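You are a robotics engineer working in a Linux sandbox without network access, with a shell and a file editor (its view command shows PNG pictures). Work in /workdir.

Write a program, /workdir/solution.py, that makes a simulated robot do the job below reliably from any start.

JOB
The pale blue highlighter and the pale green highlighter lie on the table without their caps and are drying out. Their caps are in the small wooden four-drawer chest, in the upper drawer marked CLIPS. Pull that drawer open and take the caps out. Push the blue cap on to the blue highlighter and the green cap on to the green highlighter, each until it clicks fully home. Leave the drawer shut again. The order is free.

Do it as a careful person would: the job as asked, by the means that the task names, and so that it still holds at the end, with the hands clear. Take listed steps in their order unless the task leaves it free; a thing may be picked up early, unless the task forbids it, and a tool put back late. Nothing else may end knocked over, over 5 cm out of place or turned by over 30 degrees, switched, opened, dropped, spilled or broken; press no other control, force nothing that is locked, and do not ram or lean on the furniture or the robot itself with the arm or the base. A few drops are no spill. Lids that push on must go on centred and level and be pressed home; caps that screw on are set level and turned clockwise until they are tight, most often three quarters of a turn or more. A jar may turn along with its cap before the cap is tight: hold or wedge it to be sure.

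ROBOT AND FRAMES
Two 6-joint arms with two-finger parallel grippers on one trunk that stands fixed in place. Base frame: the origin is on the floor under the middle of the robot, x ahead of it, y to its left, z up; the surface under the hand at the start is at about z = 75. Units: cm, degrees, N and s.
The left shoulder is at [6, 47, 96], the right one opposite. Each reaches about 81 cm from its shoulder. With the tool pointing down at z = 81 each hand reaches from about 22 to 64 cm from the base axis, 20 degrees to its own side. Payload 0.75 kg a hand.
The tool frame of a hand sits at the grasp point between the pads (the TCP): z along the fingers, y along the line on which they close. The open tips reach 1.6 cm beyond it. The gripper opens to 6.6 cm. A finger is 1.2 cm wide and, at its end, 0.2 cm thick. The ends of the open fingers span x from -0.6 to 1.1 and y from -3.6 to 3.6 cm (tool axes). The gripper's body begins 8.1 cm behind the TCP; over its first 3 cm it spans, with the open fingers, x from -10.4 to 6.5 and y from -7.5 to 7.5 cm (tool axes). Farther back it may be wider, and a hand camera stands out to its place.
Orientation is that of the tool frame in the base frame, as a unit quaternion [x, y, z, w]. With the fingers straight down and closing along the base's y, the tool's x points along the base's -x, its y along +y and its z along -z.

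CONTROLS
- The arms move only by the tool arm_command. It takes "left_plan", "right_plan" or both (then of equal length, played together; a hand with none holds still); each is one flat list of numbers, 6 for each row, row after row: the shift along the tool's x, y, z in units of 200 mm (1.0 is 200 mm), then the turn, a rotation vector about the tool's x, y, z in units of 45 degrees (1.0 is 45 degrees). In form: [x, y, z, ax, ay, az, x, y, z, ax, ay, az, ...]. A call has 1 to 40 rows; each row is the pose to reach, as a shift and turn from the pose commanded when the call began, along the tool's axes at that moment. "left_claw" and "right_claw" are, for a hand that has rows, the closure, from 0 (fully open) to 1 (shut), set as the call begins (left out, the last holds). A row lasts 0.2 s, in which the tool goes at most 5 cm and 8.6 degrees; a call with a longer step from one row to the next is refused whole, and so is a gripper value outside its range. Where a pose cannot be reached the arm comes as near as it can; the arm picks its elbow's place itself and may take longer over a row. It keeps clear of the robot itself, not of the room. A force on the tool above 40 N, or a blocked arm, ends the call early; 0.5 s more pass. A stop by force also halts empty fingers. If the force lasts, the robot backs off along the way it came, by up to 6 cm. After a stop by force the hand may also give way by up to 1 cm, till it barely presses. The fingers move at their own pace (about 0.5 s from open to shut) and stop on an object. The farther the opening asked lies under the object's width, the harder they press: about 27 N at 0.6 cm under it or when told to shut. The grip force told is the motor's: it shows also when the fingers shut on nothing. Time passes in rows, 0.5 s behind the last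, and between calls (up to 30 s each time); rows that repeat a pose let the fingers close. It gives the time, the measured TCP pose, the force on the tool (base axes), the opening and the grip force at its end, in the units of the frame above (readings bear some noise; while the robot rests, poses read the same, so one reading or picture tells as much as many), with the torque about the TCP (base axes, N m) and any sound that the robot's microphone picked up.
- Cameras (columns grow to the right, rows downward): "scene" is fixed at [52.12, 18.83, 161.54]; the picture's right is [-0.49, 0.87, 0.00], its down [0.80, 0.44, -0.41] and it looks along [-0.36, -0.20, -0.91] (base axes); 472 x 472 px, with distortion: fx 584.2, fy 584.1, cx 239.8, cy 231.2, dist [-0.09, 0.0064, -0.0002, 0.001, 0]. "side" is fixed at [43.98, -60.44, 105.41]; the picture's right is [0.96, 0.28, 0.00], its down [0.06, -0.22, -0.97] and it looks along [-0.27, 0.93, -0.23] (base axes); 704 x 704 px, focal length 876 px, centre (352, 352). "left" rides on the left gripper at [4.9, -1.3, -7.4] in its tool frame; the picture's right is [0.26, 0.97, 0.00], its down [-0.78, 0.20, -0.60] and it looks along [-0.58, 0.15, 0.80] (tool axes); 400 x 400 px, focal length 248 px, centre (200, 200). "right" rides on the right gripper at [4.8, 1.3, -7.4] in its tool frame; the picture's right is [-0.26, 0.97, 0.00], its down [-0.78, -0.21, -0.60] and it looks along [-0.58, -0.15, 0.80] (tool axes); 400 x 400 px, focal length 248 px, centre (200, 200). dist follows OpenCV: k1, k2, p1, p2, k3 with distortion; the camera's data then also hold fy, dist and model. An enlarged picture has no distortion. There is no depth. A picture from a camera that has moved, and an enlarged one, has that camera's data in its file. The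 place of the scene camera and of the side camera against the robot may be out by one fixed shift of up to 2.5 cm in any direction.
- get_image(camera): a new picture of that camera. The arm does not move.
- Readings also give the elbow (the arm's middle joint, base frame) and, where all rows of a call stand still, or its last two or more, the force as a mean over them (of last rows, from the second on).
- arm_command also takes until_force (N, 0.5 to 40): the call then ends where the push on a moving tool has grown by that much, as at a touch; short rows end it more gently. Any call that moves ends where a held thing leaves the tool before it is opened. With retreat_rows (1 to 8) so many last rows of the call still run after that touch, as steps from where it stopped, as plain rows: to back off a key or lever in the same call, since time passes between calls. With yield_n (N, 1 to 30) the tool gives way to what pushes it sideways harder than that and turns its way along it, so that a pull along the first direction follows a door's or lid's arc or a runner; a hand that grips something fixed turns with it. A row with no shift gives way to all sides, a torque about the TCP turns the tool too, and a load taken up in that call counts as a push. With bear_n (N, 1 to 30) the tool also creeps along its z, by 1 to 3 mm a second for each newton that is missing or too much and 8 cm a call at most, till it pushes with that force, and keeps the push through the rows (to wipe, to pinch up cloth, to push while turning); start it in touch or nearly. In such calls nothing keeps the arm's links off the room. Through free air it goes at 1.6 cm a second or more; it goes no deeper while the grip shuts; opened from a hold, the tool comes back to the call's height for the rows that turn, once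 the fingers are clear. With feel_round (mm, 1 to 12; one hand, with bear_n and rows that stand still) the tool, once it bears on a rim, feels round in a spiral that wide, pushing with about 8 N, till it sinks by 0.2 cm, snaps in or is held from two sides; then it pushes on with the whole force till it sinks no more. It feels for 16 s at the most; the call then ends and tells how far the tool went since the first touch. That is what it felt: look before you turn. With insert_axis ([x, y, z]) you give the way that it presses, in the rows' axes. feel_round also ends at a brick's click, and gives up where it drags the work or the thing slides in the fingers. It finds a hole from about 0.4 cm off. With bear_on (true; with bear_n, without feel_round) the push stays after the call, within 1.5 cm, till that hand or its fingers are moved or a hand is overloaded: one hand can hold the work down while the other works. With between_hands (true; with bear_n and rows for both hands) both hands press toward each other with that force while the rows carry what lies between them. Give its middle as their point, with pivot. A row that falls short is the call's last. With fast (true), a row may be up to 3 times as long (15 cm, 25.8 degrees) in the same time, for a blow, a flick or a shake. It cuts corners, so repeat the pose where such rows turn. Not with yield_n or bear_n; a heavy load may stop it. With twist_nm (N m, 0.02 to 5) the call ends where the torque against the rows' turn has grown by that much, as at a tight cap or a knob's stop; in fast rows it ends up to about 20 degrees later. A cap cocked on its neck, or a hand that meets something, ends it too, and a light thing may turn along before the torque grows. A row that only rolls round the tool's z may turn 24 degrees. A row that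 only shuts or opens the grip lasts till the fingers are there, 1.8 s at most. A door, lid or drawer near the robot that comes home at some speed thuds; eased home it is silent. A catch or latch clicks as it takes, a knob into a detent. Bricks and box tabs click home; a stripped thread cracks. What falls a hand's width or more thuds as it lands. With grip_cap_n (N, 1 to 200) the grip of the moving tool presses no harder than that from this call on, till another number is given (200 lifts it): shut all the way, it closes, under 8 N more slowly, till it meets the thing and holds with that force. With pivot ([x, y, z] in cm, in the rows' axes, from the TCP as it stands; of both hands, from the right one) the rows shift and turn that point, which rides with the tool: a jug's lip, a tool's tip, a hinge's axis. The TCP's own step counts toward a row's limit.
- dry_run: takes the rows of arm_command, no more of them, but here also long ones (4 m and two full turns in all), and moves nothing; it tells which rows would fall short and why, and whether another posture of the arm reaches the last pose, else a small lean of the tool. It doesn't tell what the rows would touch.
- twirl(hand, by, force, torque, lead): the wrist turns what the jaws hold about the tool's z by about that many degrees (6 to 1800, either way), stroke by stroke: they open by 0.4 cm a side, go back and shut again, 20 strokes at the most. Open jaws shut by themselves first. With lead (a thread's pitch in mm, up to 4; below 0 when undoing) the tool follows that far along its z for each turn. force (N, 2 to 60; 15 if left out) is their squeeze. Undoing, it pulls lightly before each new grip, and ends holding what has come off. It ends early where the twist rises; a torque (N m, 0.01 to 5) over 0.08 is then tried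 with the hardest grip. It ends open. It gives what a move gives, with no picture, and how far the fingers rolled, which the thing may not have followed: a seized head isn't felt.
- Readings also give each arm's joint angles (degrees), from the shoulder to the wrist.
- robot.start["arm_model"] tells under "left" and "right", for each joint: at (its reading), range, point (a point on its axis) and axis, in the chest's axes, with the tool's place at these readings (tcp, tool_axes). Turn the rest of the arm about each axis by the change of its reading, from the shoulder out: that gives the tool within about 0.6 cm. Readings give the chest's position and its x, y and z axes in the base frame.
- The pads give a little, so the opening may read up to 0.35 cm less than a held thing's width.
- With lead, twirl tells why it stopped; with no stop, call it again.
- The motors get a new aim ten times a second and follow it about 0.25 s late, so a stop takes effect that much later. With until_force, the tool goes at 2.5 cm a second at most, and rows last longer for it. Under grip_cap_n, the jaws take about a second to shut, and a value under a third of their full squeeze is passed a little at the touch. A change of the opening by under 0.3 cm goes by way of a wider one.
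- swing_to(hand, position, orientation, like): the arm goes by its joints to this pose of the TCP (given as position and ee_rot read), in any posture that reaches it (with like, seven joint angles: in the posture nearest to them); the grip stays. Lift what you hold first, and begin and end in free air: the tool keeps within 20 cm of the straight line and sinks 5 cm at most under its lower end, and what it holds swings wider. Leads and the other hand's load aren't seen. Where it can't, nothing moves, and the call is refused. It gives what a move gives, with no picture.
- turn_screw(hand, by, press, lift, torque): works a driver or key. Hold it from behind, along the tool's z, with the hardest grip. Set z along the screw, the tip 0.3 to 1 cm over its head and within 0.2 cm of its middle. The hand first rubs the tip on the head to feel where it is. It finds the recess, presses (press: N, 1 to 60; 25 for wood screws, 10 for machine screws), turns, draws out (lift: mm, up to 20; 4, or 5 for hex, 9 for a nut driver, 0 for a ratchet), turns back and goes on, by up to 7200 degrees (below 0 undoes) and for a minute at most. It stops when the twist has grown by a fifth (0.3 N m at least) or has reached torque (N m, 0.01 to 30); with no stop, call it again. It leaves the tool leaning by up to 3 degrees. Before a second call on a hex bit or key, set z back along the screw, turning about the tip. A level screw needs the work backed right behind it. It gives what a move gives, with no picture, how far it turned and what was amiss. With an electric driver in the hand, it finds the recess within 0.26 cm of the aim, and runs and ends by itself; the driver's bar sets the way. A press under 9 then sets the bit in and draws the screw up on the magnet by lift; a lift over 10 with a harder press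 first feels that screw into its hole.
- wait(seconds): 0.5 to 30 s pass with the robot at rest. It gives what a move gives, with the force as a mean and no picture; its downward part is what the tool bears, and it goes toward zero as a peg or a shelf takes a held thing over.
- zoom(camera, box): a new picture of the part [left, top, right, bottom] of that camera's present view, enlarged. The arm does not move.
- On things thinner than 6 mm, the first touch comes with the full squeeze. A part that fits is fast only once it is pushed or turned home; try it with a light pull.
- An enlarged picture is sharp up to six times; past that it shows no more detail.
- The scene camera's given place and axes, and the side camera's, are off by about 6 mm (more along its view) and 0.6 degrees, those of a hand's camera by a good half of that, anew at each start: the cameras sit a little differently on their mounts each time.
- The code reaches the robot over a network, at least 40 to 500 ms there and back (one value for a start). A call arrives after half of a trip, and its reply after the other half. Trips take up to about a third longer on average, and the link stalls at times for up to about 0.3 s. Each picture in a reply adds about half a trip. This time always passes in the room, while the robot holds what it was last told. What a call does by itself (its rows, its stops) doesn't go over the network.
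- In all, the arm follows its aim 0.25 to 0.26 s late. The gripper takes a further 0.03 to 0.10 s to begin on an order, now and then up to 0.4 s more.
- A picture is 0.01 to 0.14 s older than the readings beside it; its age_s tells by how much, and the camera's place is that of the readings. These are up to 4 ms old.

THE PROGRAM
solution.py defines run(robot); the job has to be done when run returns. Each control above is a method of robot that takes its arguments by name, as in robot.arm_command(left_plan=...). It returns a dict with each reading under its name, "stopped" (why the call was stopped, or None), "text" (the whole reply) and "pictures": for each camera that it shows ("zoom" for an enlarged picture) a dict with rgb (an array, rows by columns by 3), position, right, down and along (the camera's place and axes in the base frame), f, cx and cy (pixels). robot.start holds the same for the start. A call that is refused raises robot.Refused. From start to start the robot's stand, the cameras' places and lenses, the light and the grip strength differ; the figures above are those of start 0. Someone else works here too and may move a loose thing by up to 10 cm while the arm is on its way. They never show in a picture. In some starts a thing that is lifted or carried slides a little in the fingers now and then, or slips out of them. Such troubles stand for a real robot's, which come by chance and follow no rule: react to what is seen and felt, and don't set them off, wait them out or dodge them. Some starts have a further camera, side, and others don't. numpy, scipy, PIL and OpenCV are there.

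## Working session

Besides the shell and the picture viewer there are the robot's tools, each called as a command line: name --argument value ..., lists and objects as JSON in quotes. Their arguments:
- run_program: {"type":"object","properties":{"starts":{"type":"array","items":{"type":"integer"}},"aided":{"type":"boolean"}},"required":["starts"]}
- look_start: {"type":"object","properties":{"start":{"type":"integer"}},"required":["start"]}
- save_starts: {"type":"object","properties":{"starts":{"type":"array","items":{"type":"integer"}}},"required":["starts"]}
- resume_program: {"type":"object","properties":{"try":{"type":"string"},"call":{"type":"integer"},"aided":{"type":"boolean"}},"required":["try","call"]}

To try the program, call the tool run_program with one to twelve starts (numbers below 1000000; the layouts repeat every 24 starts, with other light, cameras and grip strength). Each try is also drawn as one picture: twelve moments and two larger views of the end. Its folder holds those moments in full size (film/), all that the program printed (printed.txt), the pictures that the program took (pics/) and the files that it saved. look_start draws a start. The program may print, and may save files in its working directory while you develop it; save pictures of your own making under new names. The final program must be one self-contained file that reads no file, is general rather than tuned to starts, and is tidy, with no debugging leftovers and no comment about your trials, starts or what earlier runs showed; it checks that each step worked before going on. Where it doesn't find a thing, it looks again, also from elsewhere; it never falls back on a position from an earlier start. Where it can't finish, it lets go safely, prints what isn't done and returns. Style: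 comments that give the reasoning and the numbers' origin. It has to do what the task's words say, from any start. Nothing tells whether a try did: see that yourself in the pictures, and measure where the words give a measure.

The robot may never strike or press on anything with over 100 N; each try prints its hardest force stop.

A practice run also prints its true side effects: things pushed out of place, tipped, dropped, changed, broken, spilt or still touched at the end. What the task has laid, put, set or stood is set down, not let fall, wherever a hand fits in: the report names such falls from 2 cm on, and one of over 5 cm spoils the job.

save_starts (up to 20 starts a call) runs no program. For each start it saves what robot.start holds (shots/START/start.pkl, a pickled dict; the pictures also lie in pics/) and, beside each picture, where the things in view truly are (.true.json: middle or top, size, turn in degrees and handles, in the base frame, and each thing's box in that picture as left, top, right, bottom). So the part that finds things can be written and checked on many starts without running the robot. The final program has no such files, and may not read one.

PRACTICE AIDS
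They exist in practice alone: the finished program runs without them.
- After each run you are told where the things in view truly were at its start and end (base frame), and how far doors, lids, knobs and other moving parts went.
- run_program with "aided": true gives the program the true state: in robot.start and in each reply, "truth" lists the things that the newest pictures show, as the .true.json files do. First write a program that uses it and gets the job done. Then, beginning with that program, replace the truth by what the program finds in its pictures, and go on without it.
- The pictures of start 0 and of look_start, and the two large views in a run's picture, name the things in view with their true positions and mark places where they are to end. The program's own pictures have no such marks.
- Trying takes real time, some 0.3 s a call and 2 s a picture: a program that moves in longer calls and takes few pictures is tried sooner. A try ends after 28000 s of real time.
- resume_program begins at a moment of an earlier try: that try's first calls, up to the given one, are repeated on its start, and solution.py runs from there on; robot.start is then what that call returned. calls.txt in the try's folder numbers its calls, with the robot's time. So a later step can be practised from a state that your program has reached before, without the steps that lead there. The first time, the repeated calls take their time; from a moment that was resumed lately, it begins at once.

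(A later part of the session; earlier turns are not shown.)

```bash
cd /workdir/dev; cat p6_task.py
```

```text
# ---------------------------------------------------------------- the job

COLOURS = ("blue", "green")
OPEN = TRAVEL - 0.7  # with the drawer out by less, the chest leaves no room for a finger behind the caps
END_GRIP = tips_at(Z * 2.3, turn(X * 180) @ turn(-Y * 20))  # on a cap, a centimetre short of the other hand's fingers


class Job:
    """The left hand works the drawer and holds the caps; the right hand holds the pens."""

    def __init__(self, robot):
        self.robot, self.team = robot, []
        self.team += [Arm(robot, side, self.team) for side in ("left", "right")]
        self.left, self.right = self.team
        self.chest, self.column, self.out = None, -COLUMN, 0.0
        self.views = []  # poses of the left hand, newest first, each with where the chest was read from there
        self.divide = {"left": -0.07, "right": -0.07}  # the tint between green and blue, for each hand's camera
        self.held = {}  # for each hand that holds something: its shape, and its frame in the tool frame
        self.ready = set()  # the hands whose last grip was one for the joining
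        self.origins = {}  # for each hand: how what it holds lay before
        self.bridge, self.twist = pose(), np.eye(3)
        self.colour = None  # the one being worked on
        self.homes = {}  # for each colour: where the pen is to lie in the end, with its cap ending where its nib did
        self.strays = {}  # for each colour whose cap has been disturbed: where on the table it was last, or None
        self.pens = {}  # for each colour whose pen is on the table: how it was last seen
        self.others = []  # what else was on the table at the last look
        self.capped = set()
        self.setbacks, self.chance = 0, np.random.default_rng(1)

    # ------------------------------------------------------------ getting about

    def other(self, arm):
        return self.team[arm is self.left]

    def obstacles(self):
        return [STAND] + (furniture(self.chest, self.column, self.out) if self.chest is not None else [])

    @property
    def drawer(self):
        return self.chest @ pose((-self.out, self.column, 0))

    def on_table(self, x, y, height=0):
        return carry(self.chest, (x, y, 0)) * (1, 1, 0) + Z * (TABLE + height)

    def holding(self, arm):
        """The frame of what the hand holds, as that arm reads it."""
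        return arm.tool @ self.held[arm][1]

    def whim(self):
        """A little chance for the choice among near equals, so that what has failed is not just done over again."""
        return min(self.setbacks, 3) * self.chance.random()

    def check_hands(self):
        lost = [arm for arm in self.held if arm.opening < 0.7]
        for arm in lost:
            if self.held.pop(arm)[0] is CAP:
                x, y, _ = carry(inverse(self.drawer), arm.tool[:3, 3])
                self.strays[self.colour] = None if x > -1 and abs(y) < 7 else arm.tool[:3, 3] * (1, 1, 0) + Z * TABLE
        if lost:
            raise Trouble(f"it slipped out of the {lost[0].side} hand")

    def travel(self, arm, goal, opening=None):
        """Goes to the goal, over the top if the straight way passes anything more closely than its ends do."""
        points = hand_points(max(arm.opening, opening or 0))
        if arm in self.held:
            points = np.vstack([points, carry(self.held[arm][1], np.vstack(self.held[arm][0]))])
        if self.chest is not None and room([goal], points, hand_boxes(self.other(arm).tool)) < 0:
            self.park(self.other(arm))
        obstacles = self.obstacles() + [table(TABLE)] + hand_boxes(self.other(arm).tool)
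        needed = min(3.0, room([arm.tool, goal], points, obstacles) - 0.3)
        ways = []
        for height in min(arm.tool[2, 3], goal[2, 3]) + np.array([0, 4, 8, 12, 16, 20]):
            stops = [arm.tool] + [moved(end, Z * (height - end[2, 3])) if end[2, 3] < height else end for end in (arm.tool, goal)] + [goal]
            legs = arm.legs(stops[1:])
            if legs:
                free = room(sum(legs, []), points, obstacles)
                # Turning far, the hand's body swings wide; so the way across must then be well clear.
                swing = room(legs[1], points, self.obstacles()) if np.linalg.norm(difference(goal, arm.tool)[3:]) > 40 else np.inf
                ways.append((min(free - needed, swing - 3), free, stops))
                if ways[-1][0] > 0:
                    break
        _, free, stops = max(ways, key=lambda way: way[0], default=(0, -np.inf, None))
        dbg("   travel", arm.side, round(needed, 1), [round(way[1], 1) for way in ways])
        if free < min(needed, 0):
            arm.move(arm.tool @ pose(-Z * 5))  # there may be one from farther back
            raise Trouble(f"there is no free way for the {arm.side} arm")
        for stop in [stop for before, stop in zip(stops, stops[1:]) if stop is not before]:
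            stopped = arm.move(stop, 2.5, opening, True)["stopped"]
            self.check_hands()
            if stopped:
                raise Trouble(f"the {arm.side} arm was stopped on its way")
            opening = None

    def park(self, arm):
        """Takes the arm off the part of the table where the pens lie, if it is there."""
        sides = carry(inverse(self.chest) @ arm.tool, np.vstack([BODY, WRIST]))[:, 1]
        if sides.min() < -18 if arm is self.left else sides.max() > -37:
            x, y, z = (-8, -3, 24) if arm is self.left else (-4, -50, 18)
            self.travel(arm, pose(self.on_table(x, y, z), hand_axes(-90, 0)))

    def calibrate(self, arm, places):
        """Learns the camera's place on the hand. The dark fingers need something lighter behind them for that."""
        views = []
        for place in places:
            self.travel(arm, place, 3.0)
            arm.grip(3.0)
            views.append((arm.look(), arm.opening))
            arm.grip(arm.FULL)
            views.append((arm.look(), arm.opening))
            if arm.learn_mount(views):
                return
        raise Trouble(f"the {arm.side} camera does not show its fingers clearly")

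    # ------------------------------------------------------------ the drawer

    def see_chest(self, play=0.02):
        """Updates the chest's place from a new picture, and tells whether it was near where it was expected."""
        picture, tool = self.left.look(), self.left.tool
        _, chest = min(self.views, key=lambda view: np.linalg.norm(difference(view[0], tool) / (1, 1, 1, 5, 5, 5)) // 3, default=(None, self.chest))
        fit = best_of(chest_fits(picture, chest, self.column, self.out, play), 0.9)
        dbg("chest", difference(fit.frames[-1], pose()), round(fit.out, 2), round(fit.overall, 2))
        if fit.overall > 0.7:
            self.chest, self.out = fit.frames[-1], fit.out
            self.views.insert(0, (tool, self.chest))
        return fit.overall > 0.7

    def lose_chest(self):
        self.left.move(self.left.tool @ pose(-Z * 4))
        self.views = []
        raise Trouble("the chest is not where it was")

    def spot(self, place):
        """Looks for the chest from that place, and tells whether it shows."""
        self.travel(self.left, place, self.left.FULL)
        chest = spot_chest(self.left.look())
        if chest is not None:
            self.chest, self.views = chest, []
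        return chest is not None

    def look_from_above(self, play, lean, distance=22):
        """Brings the left camera over the open drawer, and tells whether the chest shows from there."""
        axes = turn(Z * heading(self.chest[:3, 0])) @ turn(-Y * lean) @ hand_axes(-90, 0)
        self.travel(self.left, vantage(self.left, carry(self.drawer, (6, 0, 11)), distance, axes), self.left.FULL)
        return self.see_chest(play)

    def find_chest(self):
        # An open drawer spoils the pattern of the front; but then the chest is known, and cannot have gone far.
        if self.out > 1 and any(self.look_from_above(2.0, *view) for view in ((10, 26), (25, 28), (0, 30))):
            return
        for x, y, yaw in ((24, 16, 0), (24, 2, -10), (24, 32, 15), (34, 16, 0), (26, 6, -35)):
            if (self.spot(pose((x, y, 105), hand_axes(yaw, 28)))
                    and self.spot(pose(self.on_table(-12.6, -1, 27), hand_axes(heading(self.chest[:3, 0]), 32)))
                    and self.see_chest(2.0 if self.out > 1 else 0.02)):
                if self.out > 1:  # its label was read before it was opened
                    return
                labels = [self.chest @ pose((0, column, LABEL_Z)) for column in (-COLUMN, COLUMN)]
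                likeness = [word_likeness(self.left.look(carry(label, LABEL * 1.4)), label, "CLIPS") for label in labels]
                dbg("CLIPS", np.array(likeness))
                if max(likeness) > max(min(likeness) + 0.1, 0.55):
                    self.column = (-COLUMN, COLUMN)[np.argmax(likeness)]
                    return
            self.views = []
        raise Trouble("no chest with an upper drawer marked CLIPS was found")

    def slide_drawer(self, goal):
        """Takes the knob, slides the drawer till it is out by so much, and lets go."""
        left = self.left

        def at_knob(back):  # leaning, so that the fingers, which widen toward the hand, stay off the drawer's front
            return self.drawer @ tips_at((-1.25, 0, KNOB_Z - 0.6), hand_axes(0, 30)) @ pose(-Z * back)

        self.put_back(left)
        if not self.views:
            self.find_chest()
        if self.right.tool[1, 3] > self.on_table(0, -20)[1]:
            self.park(self.right)
        self.travel(left, at_knob(9), 4.5)
        for back, play in ((5, 0.5), (2, 0.1), (0, 0.02)):
            if not self.see_chest(play):
                self.lose_chest()
            left.move(at_knob(back), 1.0)
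        if self.see_chest() and np.linalg.norm((at_knob(0) - left.tool)[:3, 3]) > 0.2:
            left.move(at_knob(0))
        left.grip(0)
        if not 0.8 < left.opening < 1.8:  # the knob's head is 1.5 across, and the pads give
            left.grip(4.5)
            left.move(at_knob(9))
            raise Trouble("the fingers missed the knob")
        way, begin = -unit(self.chest[:3, 0] * (1, 1, 0)), left.tool
        near, beyond = (goal, goal) if goal else (1.0, -0.4)  # it is eased home; the soft arm gives way by 0.4 cm
        if goal or self.out > near:
            left.move(moved(begin, way * (near - self.out)), 0.6)  # 3 cm a second leaves the caps standing
        left.push(way * (beyond - self.out - (left.tool - begin)[:3, 3] @ way), 0.2 if goal else 0.08)
        self.out = float(np.clip(self.out + (left.tool - begin)[:3, 3] @ way, 0, TRAVEL))
        dbg("slid", difference(left.tool, begin), left.opening)
        left.grip(4.5)
        left.move(left.tool @ pose(-Z * 7))
        if not self.see_chest(play=1.0) or abs(self.out - goal) > (1.0 if goal else 0.3):
            raise Trouble("the drawer has not gone all the way")

    def open_drawer(self):
        if not self.views:
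            self.find_chest()
        if self.out < OPEN:
            self.slide_drawer(TRAVEL)

    # ------------------------------------------------------------ finding pens and caps

    def sort(self, arm, things):
        """Names things of one kind by their colours. Two side by side set the divide, whatever the camera's cast."""
        things = sorted((thing for thing in things if np.isfinite(thing.tint)), key=lambda thing: -thing.seen * thing.share ** 4)[:2]
        if len(things) == 2 and abs(things[0].tint - things[1].tint) > 0.08:
            self.divide[arm.side] = (things[0].tint + things[1].tint) / 2
        return {COLOURS[int(thing.tint < self.divide[arm.side])]: thing for thing in reversed(things)}

    def look_in_drawer(self, lean):
        left = self.left
        for _ in range(2):  # a hand may have pushed it in a little
            self.open_drawer()
            if not self.look_from_above(0.6, lean):
                self.lose_chest()
            if self.out > OPEN:
                break
        caps = in_drawer(left.look(carry(self.drawer, TRAY)), self.drawer)
        for cap in caps: show(cap.fit, "cap"); dbg("cap", carry(inverse(self.drawer), cap.middle), cap.frame[:3, 2], round(cap.share, 2), round(cap.tint, 2))
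        return left, caps

    def looker(self, place):
        return self.left if carry(inverse(self.chest), place)[1] > -14 else self.right

    def overlook(self, arm, place):
        """A pose from which the camera looks down on the place as steeply as the arm's reach allows; or None."""
        poses = (vantage(arm, place, 33, hand_axes(-90, lean)) for lean in (-25, -10, 5))
        return next(filter(arm.reaches, poses), None)

    def survey(self, arm, place):
        """Finds what lies on the table round that place."""
        overlook, self.others = self.overlook(arm, place), []
        if overlook is None:
            return
        self.park(self.other(arm))
        self.travel(arm, overlook, None if arm in self.held else arm.FULL)
        load = [carry(self.holding(arm), solid) for solid in self.held[arm][0]] if arm in self.held else []
        self.others = on_table(arm.look().without(load))
        for pen in self.others: show(pen.fit, "pen"); dbg("table", arm.side, len(pen.shape), pen.shape is CAP, pen.middle, pen.frame[:3, 2], round(pen.share, 2), pen.seen, round(pen.tint, 2))
        self.pens.update(self.sort(arm, [thing for thing in self.others if thing.shape is not CAP and thing.share > 0.9]))

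    def look_at_table(self, place):
        arm = self.looker(place)
        self.put_back(arm)
        if arm is self.left and self.out > 1:
            self.slide_drawer(0)  # it hides that part of the table
        self.survey(arm, place)
        return arm, self.others

    def examine(self, arm, cap):
        """The cap turned as an enlarged picture shows it, or None. Only its facets tell how it is turned and which
        end is which; its place is better known from what it rests on."""
        sight = CloseSight(arm.look(cap.middle + box(*[(-2.3, 2.3)] * 3)), CAP)
        ways = box((0,), range(0, 180, 20), (0,)) if upright(cap.frame) else box((0, 180), FACETS, (0,))
        tried = []
        for flip, spin, _ in ways:
            axes = cap.frame[:3, :3] @ turn(X * flip) @ turn(Z * spin)
            guesses = [pose(cap.middle, turn(Z * yaw) @ axes) @ pose(-middle_of(CAP))
                       for yaw in ((-7, 0, 7) if upright(cap.frame) else range(-40, 41, 5))]
            guess = sight.sweep(guesses, toward(sight.picture, cap.middle), (0.35, 0.35, 1.5), (0.07, 0.07, 0.75))[0]
            tried.append(Seen(sight, guess, [1, 1, 1, 1.5, 1.5, 5], 0.15))
        # A fit that has moved far has taken a shadow for part of the cap. In doubt, it lies the way that is easy to take.
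        best = max(tried, key=lambda thing: thing.share - 0.03 * np.linalg.norm(thing.middle - cap.middle) + 0.02 * thing.frame[1, 2])
        show(best.fit, "examine"); dbg("examine", best.middle - cap.middle, best.frame[:3, 2], round(heading((inverse(self.chest) @ best.frame)[:3, 0])), np.array([thing.share for thing in tried]))
< truncated lines 273-549 >
... self.team
        for _ in range(3):  # what slides on the way spoils the plan
            cap, opening = (self.held[left][1], None) if left in self.held else (inverse(END_GRIP), 3.4)
            frame, self.twist = self.plan_meeting(cap)
            if room([left.tool], hand_points(left.opening), hand_boxes(frame @ inverse(self.held[right][1]))) < 3:
                self.park(left)
            self.travel(right, frame @ inverse(self.held[right][1]))
            self.travel(left, moved(self.holding(right) @ pose(Z * 7, self.twist), Z * 4) @ inverse(cap), opening)
            if max(self.see_held(arm) for arm in self.team if arm in self.held) < 6:
                break
        self.greet()

    def fingers_of(self, arm, bridge):
        return [carry(bridge @ arm.tool, solid) for part in fingers(arm.opening) for solid in part]

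    def greet(self):
        """Finds what the right hand holds in the left camera, and so the bridge: what turns the right arm's readings
        into the left's. It is seen nearly end on, so the fingers round it help to tell how far off it is."""
        left, right = self.team
        shape, frame = self.held[right][0], self.holding(right)
        picture = left.look(carry(frame, box((-4, 4), (-4, 4), (-6, NOSE + 2))))
        if left in self.held:
            picture = picture.without([carry(self.holding(left), CAP[0])])
        ends, roots = ([carry(inverse(self.held[right][1]), solid) for solid in part] for part in fingers(right.opening))
        sight = CloseSight(picture, shape + ends)
        shifts, axes = grid((4, 4, 3), (0.2, 0.2, 1.5)), toward(picture, frame[:3, 3])

        def fits():
            for shift in rivals(shifts, sight.scores(frame, shifts @ axes.T, 0.2), 3):
                place = moved(frame, axes @ shift)
                view = toward(picture, place[:3, 3])
                place = moved(place, view[:, 2] * ((frame - place)[:3, 3] @ view[:, 2]))
                # Each arm's readings may be turned by 6 degrees from the truth.
                for rough in sight.sweep(leant(place, (12, 12, 8), 4), view, (0.45, 0.45, 4), (0.11, 0.11, 1))[:4]:
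                    guess = sight.sweep(leant(rough, (2, 2, 2), 2), view, (0.16, 0.16, 1), (0.08, 0.08, 0.5))[0]
                    near = CloseSight(picture.without([carry(guess, root) for root in roots]), shape + ends)
                    yield Fit([near], lambda x, guess=guess: [nudged(guess, x)], [0.5, 0.5, 0.5, 3, 3, 3], (6, 4, 3, 3))

        fit = best_of(fits(), 0.72)
        show(fit, "greet"); dbg("greet", difference(fit.frames[0], frame), fit.share, fit.seen)
        if fit.share[0] < 0.5:
            raise Trouble("the left camera does not find what the right hand holds")
        self.bridge = fit.frames[0] @ inverse(frame)

    def take_cap(self, gap):
        """The left hand takes a cap, as if it stood, that the right hand holds or that hangs on its pen at that gap."""
        cap = Thing(CAP, self.bridge @ self.holding(self.right) @ pose(Z * gap, self.twist))
        grip = moved(END_GRIP, Z * 0.15 * self.whim())
        self.close_on(self.left, cap, self.fingers_of(self.right, self.bridge), grip, 3.4, cap.frame[:3, 2], 1.5)
        self.ready.add(self.left)
        return cap.frame[:3, 2]

    def hand_over(self):
        """Passes a cap that lay on its side from the right hand to the left."""
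        left, right = self.team
        self.meet()
        axis = self.take_cap(0)
        self.origins[left] = pose(self.origins[right][:3, 3])
        del self.held[right]
        right.grip(3.0)
        left.move(moved(left.tool, axis * 6), 1.0)
        self.check_hands()

    # ------------------------------------------------------------ putting the cap on

    def see_joint(self, slack, again=True):
        """Fits pen and cap in both cameras at once; returns the cap's frame in the pen's."""
        left, right = self.team
        left.rest()
        self.check_hands()
        pen, cap, bridge = self.holding(right), self.holding(left), self.bridge
        sights = []
        for arm, other, pen_here, cap_here, across in ((right, left, pen, inverse(bridge) @ cap, inverse(bridge)), (left, right, bridge @ pen, cap, bridge)):
            picture = arm.look(np.vstack([carry(pen_here, box((-1.5, 1.5), (-1.5, 1.5), (-4,))), carry(cap_here, box((-1, 1), (-1, 1), (CAP_LENGTH + 0.5,)))]))
            picture = picture.without(self.fingers_of(other, across))
            sights += [CloseSight(picture.without([carry(cap_here, CAP[0])]), PEN),
                       CloseSight(picture.without([carry(pen_here, solid) for solid in PEN[2:]]), CAP)]
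        nib = pen @ pose(Z * NOSE)

        def sweep(rough, lean, reach, step):
            """Bridges near the rough one, best first, turned about the nib and shifted."""
            shifts = grid([reach] * 3, [step] * 3)
            tried = [rough @ guess @ inverse(nib) for guess in leant(nib, [lean] * 3, lean or 1)]
            scores = np.array([sights[1].scores(inverse(one) @ cap, -shifts @ one[:3, :3], step) + sights[2].scores(one @ pen, shifts, step)
                               for one in tried])
            return [pose(shifts[scores[k].argmax()]) @ tried[k] for k in np.argsort(-scores.max(1))]

        def fitted(start):
            def place(x):
                new_pen, new_cap, new_bridge = nudged(pen, x[:6]), nudged(cap, x[6:12]), start @ nudged(pen, x[12:]) @ inverse(pen)
                return [new_pen, inverse(new_bridge) @ new_cap, new_bridge @ new_pen, new_cap]

            return Fit(sights, place, [0.1, 0.05, 0.1, 1, 1, 1] * 2 + [0.3] * 3 + [min(4 * slack ** 1.5, 3)] * 3, (7, 5, 4, 3, 3))

        def fits():
            yield fitted(sweep(bridge, 0, slack, max(slack / 14, 0.04))[0])
            for rough in sweep(bridge, 6, slack, 0.17)[:6]:  # seen end on, the pen has told little of how it leans
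                yield fitted(sweep(rough, 2.5, 0.25, 0.08)[0])

        fit = best_of(fits(), 0.8)
        if fit.share[[0, 3]].min() < 0.62 and again:  # one of them has slid in its fingers
            show(fit, "joint"); dbg("TROUBLE slid?", fit.share)
            for arm in self.team:
                self.see_held(arm)
            return self.see_joint(max(slack, 1.0), False)
        if fit.share.min() < 0.4:
            show(fit, "joint"); dbg("TROUBLE lost", fit.share)
            raise Trouble("the cameras have lost sight of pen or cap")
        pen, _, pen_from_left, cap = fit.frames
        self.bridge = pen_from_left @ inverse(pen)
        self.held = {right: (PEN, inverse(right.tool) @ pen), left: (CAP, inverse(left.tool) @ cap)}
        joint = inverse(pen_from_left) @ cap
        show(fit, "joint"); dbg("joint", difference(joint, pose(axes=self.twist)), fit.share, fit.seen, "s", difference(self.bridge @ pen, bridge @ pen), true_joint())
        return joint

    def cap_at(self, gap, shift=(0, 0, 0)):
        """The left hand's pose for the cap to be in line with the pen, that far from its shoulder."""
        return moved(self.bridge @ self.holding(self.right) @ pose(Z * gap, self.twist), shift) @ inverse(self.held[self.left][1])

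    def insert(self):
        """Brings the nib into the cap's mouth. The hole leaves it 0.3 cm of play the thin way and 0.2 the wide way."""
        # The right camera sees the cap only from near by; while the bridge is rough, it is safer under the nib.
        axis = (self.bridge @ self.holding(self.right))[:3, 2]
        self.left.move(self.cap_at(3.9, 1.3 * unit(axis * axis[2] - Z)), 1.0)
        self.see_joint(1.7)
        gap, slack = 3.3, 0.7
        for _ in range(16):
            for step in (NOSE + 0.1, NOSE - 0.2, gap) if gap < NOSE else (gap,):
                self.left.move(self.cap_at(step), 0.4)
                self.check_hands()
            x, y, z = self.see_joint(slack)[:3, 3]
            if z < NOSE - 0.4 and abs(x) < 0.4 and abs(y) < 0.4:
                return
            slack = 0.5
            if gap < NOSE:  # the nib has met the rim
                gap = NOSE + 0.7
            else:
                gap = NOSE - 0.7 if z < NOSE + 0.7 and abs(x) < 0.17 and abs(y) < 0.13 else NOSE + 0.4
        raise Trouble("the nib does not go into the cap")

    def press_home(self):
        """Both arms lean toward each other, so that the joint stays where it is, harder and harder till it snaps."""
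        left, right = self.team
        left.heard = ""
        for gap in (0.7, 0.1):
            left.move(self.cap_at(gap), 0.3)
            self.see_joint(0.5)
        cap, pen, aims = self.holding(left), self.holding(right), (left.aim, right.aim)
        strains = left.strain(-cap[:3, 2], cap[:3, 3]), right.strain(pen[:3, 2], pen[:3, 3])

        def bear(start, end):
            plans = [[moved(aim, *np.split(strain * force, 2)) for force in np.linspace(start, end, 7)[1:]] for aim, strain in zip(aims, strains)]
            stopped = left.play(plans[0], None, plans[1])["stopped"]
            left.rest()
            self.check_hands()
            if stopped:
                raise Trouble("the push was stopped")

        force = 0
        while not self.clicked():
            if force == 30:  # the robot itself stops at 40 N, and its reading of force is 10 N out
                bear(force, 0)
                raise Trouble("the cap does not click home")
            force += 6
            bear(force - 6, force)
        dbg("force", force)
        bear(force, force + 3)
        self.see_joint(0.3)
        bear(force + 3, force / 2)  # the cap comes off at a light pull, so some push stays till the fingers are open

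    def clicked(self):
        heard = self.left.heard
        return max(heard.rfind("snap"), heard.rfind("click")) > heard.rfind("pop")

    def join(self):
        left, right = self.team
        self.meet()
        axis, cap, pen = (self.bridge @ self.holding(right))[:3, 2], self.held[left][1], self.held[right][1]
        try:
            self.insert()
            self.press_home()
        except Trouble:
            engaged = carry(inverse(self.bridge @ right.tool @ pen), carry(left.tool @ cap, Z * 0))[2] < NOSE
            left.move(moved(left.tool, axis * 7), 1.0, None if left in self.held else 3.4)
            if engaged and right in self.held and left not in self.held:
                self.take_cap(0.8)
                left.move(moved(left.tool, axis * 7), 1.0)
            raise
        del self.held[left]
        left.grip(3.0)
        left.move(left.tool @ pose(-Z * 7))
        if not self.clicked():
            raise Trouble("the cap has come off again")
        self.held[right] = CAPPED, self.held[right][1]
        self.capped.add(self.colour)

    # ------------------------------------------------------------ the whole job

    def prepare(self):
        self.calibrate(self.right, [pose((x, y, 101), hand_axes(0, lean)) for x, y, lean in ((38, -20, 12), (42, -28, 30), (34, -12, 45))])
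        self.calibrate(self.left, [pose((x, y, 105), hand_axes(0, lean)) for x, y, lean in ((24, 16, 28), (30, 24, 40), (26, 6, 15))])

    def lay_back(self):
        """Lays the capped pen where it was found, and makes sure that it lies there with its cap on."""
        right, home = self.right, self.homes[self.colour]
        for _ in range(2):
            laid = right in self.held
            if laid:
                origin = self.origins[right]  # it is to rest on the same facet as there
                place = pose(home[:3, 3], turn(Z * (heading(home[:3, 2]) - heading(origin[:3, 2]))) @ origin[:3, :3])
                if self.out > 1 and room([place @ inverse(self.held[right][1])], hand_points(WIDE), self.obstacles()) < 2:
                    self.slide_drawer(0)
                self.put_down(right, place)
            try:
                pen, others = self.find(CAPPED)
            except Trouble:
                self.capped.remove(self.colour)
                self.strays[self.colour] = home[:3, 3]
                raise
            if pen.frame[:3, 2] @ home[:3, 2] < 0:  # capped, it looks the same both ways, and a fall does not swing it far
                pen = Thing(CAPPED, pen.frame @ end_for_end(CAPPED), pen.tint)
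            dbg("laid", pen.middle - carry(home, middle_of(CAPPED)), angle(pen.frame[:3, 2], home[:3, 2]))
            if laid or np.linalg.norm((pen.frame - home)[:2, 3]) < 2 and angle(pen.frame[:3, 2], home[:3, 2]) < 15:
                return
            grip = self.choose_grip(right, pen, others, False, home)
            if not grip:
                return
            self.pick(right, pen, others, *grip)

    def do_pen(self):
        left, right = self.team
        self.check_hands()
        while self.colour not in self.capped:
            for arm in set(self.held) - self.ready:
                self.put_back(arm)
            if right in self.held and self.held[right][0] is CAP:
                self.hand_over()
            elif right not in self.held and (left in self.held or self.colour not in self.strays):
                self.fetch(PEN)  # first, as a rule: it can wait low over the table, where a fall does no harm
            elif left not in self.held:
                self.fetch(CAP)
            else:
                self.join()
        self.lay_back()

    def free_hands(self):
        for arm in self.team:
            self.put_back(arm)

    def shut_drawer(self):
        if self.out > 0.3 or not self.views:
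            self.slide_drawer(0)

    def persist(self, tries, step):
        """Whether the step worked out within so many tries. Each try begins from how things are then."""
        for self.setbacks in range(tries):
            try:
                if self.setbacks:
                    for arm in self.team:
                        arm.relax()
                step()
                return True
            except Trouble as trouble:
                dbg("TROUBLE", trouble, [t["centre"] + [t["yaw"], t["tilt"]] for t in truth("highlighter") + truth("highlighter cap")])
                print(f"Setback: {trouble}.")
        return False

    def do(self):
        """Does the job, and returns what is left undone."""
        if self.persist(3, self.prepare) and self.persist(4, self.open_drawer):
            for self.colour in COLOURS:
                if not self.persist(10, self.do_pen) and not self.persist(3, self.free_hands):
                    break
        undone = [f"the {colour} highlighter is not capped" for colour in COLOURS if colour not in self.capped]
        if self.held:
            undone.append("no place was found to set down what is held")
        if self.out > 0.3 and not self.persist(4, self.shut_drawer):
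            undone.append("the drawer is not shut")
        return undone


def run(robot):
    undone = Job(robot).do()
    print("Not done: " + "; ".join(undone) + "." if undone else "Both caps are on and the drawer is shut.")
```

```bash
cd /workdir/dev; sed -n 270,552p p6_task.py
```

```text
        # A fit that has moved far has taken a shadow for part of the cap. In doubt, it lies the way that is easy to take.
        best = max(tried, key=lambda thing: thing.share - 0.03 * np.linalg.norm(thing.middle - cap.middle) + 0.02 * thing.frame[1, 2])
        show(best.fit, "examine"); dbg("examine", best.middle - cap.middle, best.frame[:3, 2], round(heading((inverse(self.chest) @ best.frame)[:3, 0])), np.array([thing.share for thing in tried]))
        return Thing(CAP, moved(best.frame, cap.middle - best.middle), cap.tint) if best.share > (0.55 if cap.high else 0.7) else None

    def find(self, shape):
        """The thing of that shape in the present colour, and what else lies near it."""
        # The first view takes in all the bare table beside the chest; the others show what the fingers hid, and beyond.
        places = [self.on_table(x, y) for x, y in ((-0.5, -23), (-8, -17), (-8, -30), (6, -26), (-3, -40), (-3, -54), (-9, -6), (-9, 6), (-9, 18))]
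        last = self.strays.get(self.colour) if shape is CAP else carry(self.homes[self.colour], Z * -3) if shape is CAPPED else None
        if last is not None:  # the left hand has the poorer view, and must shut the drawer first
            places.sort(key=lambda place: np.linalg.norm(place - last) + 8 * (self.looker(place) is self.left))
        looks = [partial(self.look_at_table, place) for place in places]
        if shape is CAP:
            for lean in (24, 10):
                looks.insert(0 if last is None else 4, partial(self.look_in_drawer, lean))
        for look in looks:
            arm, things = look()
            # Many a small patch on the table nearly fits a cap; in the drawer there is nothing else.
            fitting = [thing for thing in things if thing.shape is shape and thing.share > (0.7 if thing.high else 0.85 if shape is CAP else 0.8)]
            found = self.sort(arm, fitting).get(self.colour)
            others, self.others = ([thing for thing in group if thing is not found] for group in (things, self.others))
            if found and shape is CAP:
                if not found.high:
                    self.strays[self.colour] = found.middle
                found = self.examine(arm, found)
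            if found:
                return found, others
        raise Trouble(f"the {self.colour} {'cap' if shape is CAP else 'highlighter'} was not found")

    # ------------------------------------------------------------ taking up and setting down

    def choose_grip(self, arm, thing, others, for_joining, bound_for=None):
        """The hand's pose in the thing's frame, and the opening, that leave the most room on the way down; or None."""
        obstacles = self.obstacles() + [other.bounds for other in others]
        obstacles.append(table(carry(thing.frame, np.vstack(thing.shape))[:, 2].min() - 0.65))  # the soft arm may brush it
        options = []
        for tool, width, worth, what in grips(thing, for_joining, arm.side):
            for opening in width + np.array([1.9, 1.4, 0.9]):
                free = room([moved(tool, way_up(tool) * up) for up in (0, 1.5, 3, 6)], hand_points(opening), obstacles)
                if free > 0.05:
                    options.append((worth + min(free, 0.5) + 0.12 * (opening - width) + 0.05 * self.whim(), tool, width, opening, (what, round(free, 2))))
                if free > 0.5:
                    break
        for _, tool, width, opening, what in sorted(options, key=lambda option: -option[0]):
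            closing = np.vstack([hand_points(gap) for gap in np.arange(width, opening, 0.4)])  # no wall may be caught
            there = tool if bound_for is None else moved(tool, (bound_for - thing.frame)[:3, 3], Z * (heading(bound_for[:3, 2]) - heading(thing.frame[:3, 2])))
            # The chest's place comes from the left arm, and the two arms' readings differ by up to 3 cm.
            clear = arm is self.left or room([tool], spread_over([BODY]), furniture(self.chest, self.column, self.out)) > 3
            if (clear and room([tool], closing, obstacles) > 0 and arm.reaches(tool, 0.2) and arm.reaches(there, 0.2)
                    and arm.reaches(moved(tool, way_up(tool) * 9))):
                dbg("grip", arm.side, what, opening)
                return inverse(thing.frame) @ tool, opening
        return None

    def taking(self, thing, others):
        """The hand and the grip with which the thing can be taken for the joining; or None."""
        for arm in [self.left] * (thing.shape is CAP) + [self.right] * (not upright(thing.frame)):
            grip = self.choose_grip(arm, thing, others, True)
            if grip:
                return arm, grip
        return None

    def fetch(self, shape):
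        """Takes up a pen or a cap in the grip that the joining needs."""
        for _ in range(4):
            thing, others = self.find(shape)
            taking = self.taking(thing, others)
            if taking:
                break
            self.rearrange(thing, others)
        else:
            raise Trouble("it cannot be taken in the right grip")
        arm, grip = taking
        self.pick(arm, thing, others, *grip)
        if shape is PEN:
            self.homes.setdefault(self.colour, self.origins[arm] @ pose(Z * (NOSE - CAP_LENGTH)))
        self.see_held(arm, not upright(thing.frame))
        if (self.held[arm][1][0, 2] > 0) != (arm is self.right):
            raise Trouble("it was taken up the wrong way round")
        self.ready.add(arm)

    def neighbours(self, thing):
        """What lies on the table besides that thing: what the last look showed, and pens that it may have missed."""
        return self.others + [pen for colour, pen in self.pens.items() if colour != self.colour or thing.shape is CAP]

    def is_free(self, place):
        """Whether a thing put there is clear of the others, which were seen from afar and may be misread by 3 cm."""
        return room([place.frame], spread_over(place.shape), [other.bounds for other in self.neighbours(place)]) > 3

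    def free_places(self, arm, thing, grip):
        """Free places on the table to which the arm can bring the thing, turning it about the vertical only."""
        homes = [Thing(CAPPED, home) for colour, home in self.homes.items() if colour != self.colour or thing.shape is CAP]
        obstacles = self.obstacles() + [home.bounds for home in homes]
        height = thing.middle[2] - carry(thing.frame, np.vstack(thing.shape))[:, 2].min()
        # The table is bare to the right of the chest and before it, where its edge is 16 cm away.
        spots = box((-11, -8.5, -5, -2.5, 0, 3, 6, 9), range(-42, 22, 3), range(0, 360, 30))
        spots = spots[(spots[:, 0] < -6) | (spots[:, 1] < -14)]
        turned = [0 if upright(thing.frame) else angle(turn(Z * yaw) @ thing.frame[:3, 2], Y) for yaw in spots[:, 2]]
        far = np.linalg.norm(spots[:, :2] - carry(inverse(self.chest), thing.middle)[:2], axis=1)
        for x, y, yaw in spots[np.argsort(0.3 * far + 0.03 * np.array(turned) + 0.2 * np.abs(spots[:, 0]))]:
            place = Thing(thing.shape, pose(self.on_table(x, y, height), turn(Z * yaw)) @ pose(-thing.middle) @ thing.frame)
            if (self.is_free(place) and room([place.frame], spread_over(thing.shape), obstacles) > 2.5
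                    and room([place.frame @ grip], hand_points(4), obstacles) > 1 and arm.reaches(place.frame @ grip, 0.2)):
                yield place

    def rearrange(self, thing, others):
        """Moves a thing that has come to lie awkwardly to where it can be taken for the joining, with whichever hand can
        do so. If there is no such place within reach, it goes to any other, which may allow a better grip."""
        moves = []
        for helper in (self.right, self.left) if not thing.high else (self.left, self.right):
            grip = self.choose_grip(helper, thing, others, False)
            moves += [(helper, grip, place) for place in islice(self.free_places(helper, thing, grip[0]), 150)] if grip else []
        move = next((move for move in moves if self.taking(move[2], self.neighbours(thing))), None)
        if not move and self.out > 1 and not thing.high:
            return self.slide_drawer(0)
        if not moves:
            raise Trouble("there is no room for the fingers")
        helper, grip, place = move or moves[self.chance.integers(len(moves))]
        dbg("station", helper.side, carry(inverse(self.chest), place.middle), place.frame[:3, 2], bool(move), len(moves))
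        self.pick(helper, thing, others, *grip)
        self.put_down(helper, place.frame @ grip[0] @ self.held[helper][1])

    def track(self, arm, thing, slack, hidden):
        """The thing found anew within slack of where it was; or None."""
        picture = arm.look(carry(thing.frame, np.vstack(thing.shape))[:, None] + box(*[(-slack - 0.5, slack + 0.5)] * 3)).without(hidden)
        sight = CloseSight(picture, CAP) if thing.shape is CAP else Sight(picture, thing.shape, brightness, 0.02)
        guess = sight.sweep(swung(thing, (-4, 0, 4)), toward(picture, thing.middle), [slack] * 3, (0.08, 0.08, 0.3))[0]
        thing = Seen(sight, guess, [1, 1, 1, 2, 2, 4] if thing.shape is CAP else [1, 1, 1, 3, 3, 0.1], 0.3)
        show(thing.fit, "track"); dbg("track", thing.middle, round(thing.share, 2), thing.seen, round(thing.tint, 2))
        return thing if thing.share > (0.55 if thing.shape is CAP else 0.8) else None

    def misreading(self, arm, thing):
        """How far a thing on the table lies from where the arm read it from farther off: 6 degrees make 4 cm there."""
        sight = Sight(arm.look(), thing.shape, brightness, 0.02)
        shifts, axes, tried = grid((6, 6, 0), (0.25, 0.25, 1)), toward(sight.picture, thing.middle), []
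        for shift in rivals(shifts, sight.scores(thing.frame, shifts @ axes.T, 0.5), 8):
            near = Thing(thing.shape, moved(thing.frame, axes @ shift))
            guess = sight.sweep(swung(near, range(-9, 10, 3)), toward(sight.picture, near.middle), (1.2, 1.2, 2), (0.12, 0.12, 0.5))[0]
            tried.append(Seen(sight, guess, [1, 1, 1, 5, 3, 3], 0.4))
        dbg("realign", [(found.middle - thing.middle, round(found.share, 2), found.seen, round(found.tint - thing.tint, 2)) for found in tried])
        tried = [found for found in tried if found.share > 0.75 and abs(found.tint - thing.tint) < 0.15]  # the colours are 0.25 apart
        if not tried:
            raise Trouble("it no longer lies as it was seen")
        return max(tried, key=lambda found: found.seen * (found.share - 0.6)).middle - thing.middle

    def close_on(self, arm, thing, hidden, grip, opening, way, slack):
        """Comes at the thing from that way, looking again at every stage, and grips it. Only the hand's place follows
        what is seen: turned, it would lose the room that was planned for it, and the pads square the thing anyway."""
        first = thing
        try:
            for distance, slack in ((5, slack), (2.5, 1.2), (0, 0.6), (0, 0.6), (0, 0.4), (None, 0.4)):
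                thing = self.track(arm, thing, slack, [solid + thing.middle - first.middle for solid in hidden])
                if thing is None:
                    raise Trouble("it is no longer where it was seen")
                point = carry(inverse(first.frame), carry(first.frame @ grip, TIP))
                goal = moved(first.frame @ grip, carry(thing.frame, point) - carry(first.frame, point))
                dbg("   miss", difference(thing.frame @ grip, arm.tool))
                if distance is None or np.linalg.norm(carry(goal, TIP) - carry(arm.tool, TIP)) < 0.22:
                    break
                stopped = arm.move(moved(goal, way * distance), 1.0, opening)["stopped"]
                self.check_hands()
                if stopped or (arm.tool - goal)[:3, 3] @ way > distance + 0.8:
                    raise Trouble("something is in the fingers' way")
            arm.grip(0)
            dbg("shut", arm.opening)
            if not 0.9 < arm.opening < (WIDE if opening < CAP_LENGTH else CAP_LENGTH) + 0.02:
                arm.grip(opening)
                raise Trouble("the fingers missed it")
        except Trouble:
            arm.move(moved(arm.tool, way * 8))
            raise
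        self.held[arm] = thing.shape, squared(inverse(arm.tool) @ thing.frame)

    def pick(self, arm, thing, others, grip, opening):
        self.put_back(arm)
        self.ready.discard(arm)
        if not thing.high or arm is self.right:
            self.park(self.other(arm))
        way = way_up(thing.frame @ grip)
        self.travel(arm, moved(thing.frame @ grip, way * 9), max(opening, 4.5))
        if not thing.high:
            shift = self.misreading(arm, thing)
            thing, *others = (Thing(each.shape, moved(each.frame, shift)) for each in [thing] + others)
        self.close_on(arm, thing, [carry(other.frame, other.shape[0]) for other in others], grip, opening, way, 2 if thing.high else 1.2)
        self.origins[arm] = self.holding(arm)
        if thing.shape is not CAP:
            self.pens.pop(self.colour, None)
        arm.move(moved(arm.tool, way * 7 if thing.high else Z * 3), 1.0)
        self.check_hands()

    def put_down(self, arm, place):
        """Lowers what the hand holds at the place, given as the thing's own frame, till it rests, and lets go."""
        self.park(self.other(arm))
        self.travel(arm, moved(place @ inverse(self.held[arm][1]), Z * 3.5))
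        self.see_held(arm)
        arm.move(moved(place @ inverse(self.held[arm][1]), Z * 2), 0.8)
        top = arm.tool[2, 3]
        for depth in np.arange(0.6, 5, 0.6):  # the arm gives 1 cm to 5 N, so the touch shows as a lag, and is light
            before = arm.tool[2, 3]
            arm.push(-Z * 0.6, 0.3)
            self.check_hands()
            if depth > 1.5 and top - arm.tool[2, 3] < depth - 0.5 and before - arm.tool[2, 3] < 0.35:
                break
        dbg("put", depth, difference(self.holding(arm), place))
        arm.push(Z * 0.5)
        shape, _ = self.held.pop(arm)
        if shape is CAP:
            self.strays[self.colour] = place[:3, 3]
        else:
            self.pens[self.colour] = Thing(shape, place)
        arm.grip(arm.opening + 1.5)
        arm.move(moved(arm.tool, Z * 9))

    def put_back(self, arm):
        """Frees the hand: a pen goes where it lay, unless a cap has fallen there; a cap goes to a free place."""
        if arm in self.held:
            shape, frame = self.held[arm]
            place = Thing(shape, self.origins[arm])
            if shape is PEN and self.colour in self.strays:
                self.survey(arm, place.middle - Y * 12)  # so that the place shows beyond the nib
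            if shape is CAP or not self.is_free(place):
                place = next(self.free_places(arm, place, inverse(frame)), place)
            self.put_down(arm, place.frame)

    def see_held(self, arm, fresh=False):
        """Finds how the thing sits in the fingers now, and tells by how many degrees it has pivoted between the pads."""
        shape, frame = self.held[arm]
        picture = arm.look(carry(self.holding(arm), box((-2, 2), (-1.5, 1.5), (-4, CAP_LENGTH + 1))))
        self.check_hands()
        sight, starts = CloseSight(picture, shape), [frame]
        if fresh:  # on which facet it lay, and which end of a cap is which, show better from here than from afar
            starts += [squared(frame @ pose(axes=turn(Z * roll))) for roll in (45, 90, 135)]
            starts += [start @ end_for_end(CAP) for start in starts if shape is CAP]
        guesses = [(0, frame, self.holding(arm))]
        for start in starts:
            pivoted = [arm.tool @ pose(TIP, turn(Y * pitch)) @ pose(-TIP) @ start for pitch in range(-42, 43, 3)]
            guesses.append((0.03 if start is frame else 0.06, start, sight.sweep(pivoted, arm.tool[:3, :3], (1.3, 0.08, 1.3), (0.08, 0.08, 0.08))[0]))
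        fits = [(doubt, start, Fit([sight], lambda x, guess=guess: [nudged(guess, x)], [0.3, 0.1, 0.3, 2, 5, 2], (6, 4, 3, 3)))
                for doubt, start, guess in guesses]
        _, start, fit = max(fits, key=lambda entry: entry[2].overall - entry[0])
        show(fit, "held"); dbg("held", arm.side, difference(inverse(arm.tool) @ fit.frames[0], frame), np.array([entry[2].overall for entry in fits]), fit.seen)
        if fit.overall > 0.6:
            self.held[arm] = shape, inverse(arm.tool) @ fit.frames[0]
            self.origins[arm] = self.origins[arm] @ inverse(frame) @ start
        return angle(self.held[arm][1][:3, 2], frame[:3, 2])

    # ------------------------------------------------------------ bringing the hands together

    def plan_meeting(self, cap):
        """The frame for what the right hand holds, and the turn about it of a cap that sits so in the left hand.

        Both cameras are to look down on the joint, so that it shows lit and against the bare table; and it is to be
        as low, and as far from the table's edge, as room and reach allow.
        """
        pen = self.held[self.right][1]
        obstacles, points = self.obstacles() + [table(TABLE)], hand_points(WIDE)
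        spins = [180 - heading(carry(inverse(frame), arm.mount[:3, 3] * (1, 0, 1))) for arm, frame in ((self.right, pen), (self.left, cap))]
        half_turns = round((spins[1] - spins[0]) / 180)  # the cap fits both ways round
        spin, twist = (sum(spins) - 180 * half_turns) / 2, turn(Z * 180 * half_turns)
        options = []
        for x, y, height in box((-1, -4, -7, -10), (-22, -25, -28, -31), (11, 13, 15, 17, 20, 23)):
            place = self.on_table(x, y, height)
            for yaw, rise, _ in box((-20, -10, 0, 10), (5, 15, 25, 35), (0,)):
                frame = pose(place, turn(Z * (90 + yaw)) @ turn(Y * (90 - rise)) @ turn(Z * spin))
                tools = [frame @ inverse(pen)] + [frame @ pose(Z * gap, twist) @ inverse(cap) for gap in (2, 6)]
                views = [place - carry(tool, arm.mount[:3, 3]) for arm, tool in zip((self.right, self.left), tools)]
                behind = [place + view * height / max(-view[2], 1) for view in views]
                apart = min(4, room([pose()], behind, [other.bounds for other in self.others]))
                options.append((height - apart + 0.6 * abs(x + 2) + 0.05 * (abs(yaw) + abs(rise - 20)) + 2 * self.whim(), frame, tools, (x, y, height, yaw, rise, apart)))
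        for _, frame, (right, *lefts), what in sorted(options, key=lambda option: option[0]):
            if (room(lefts + [right], points, obstacles) > 2.5 and room(lefts, points, hand_boxes(right)) > 0
                    and self.right.reaches(right, 0.5) and self.left.reaches(lefts[0], 1) and self.left.reaches(lefts[1], 0.5)):
                dbg("meet", np.array(what))
                return frame, twist
        raise Trouble("the hands cannot be brought together")

    def meet(self):
        """Brings the left hand to 7 cm before what the right hand holds: with its cap, or open and ready to take one."""
        left, right = self.team
        for _ in range(3):  # what slides on the way spoils the plan
            cap, opening = (self.held[left][1], None) if left in self.held else (inverse(END_GRIP), 3.4)
            frame, self.twist = self.plan_meeting(cap)
```

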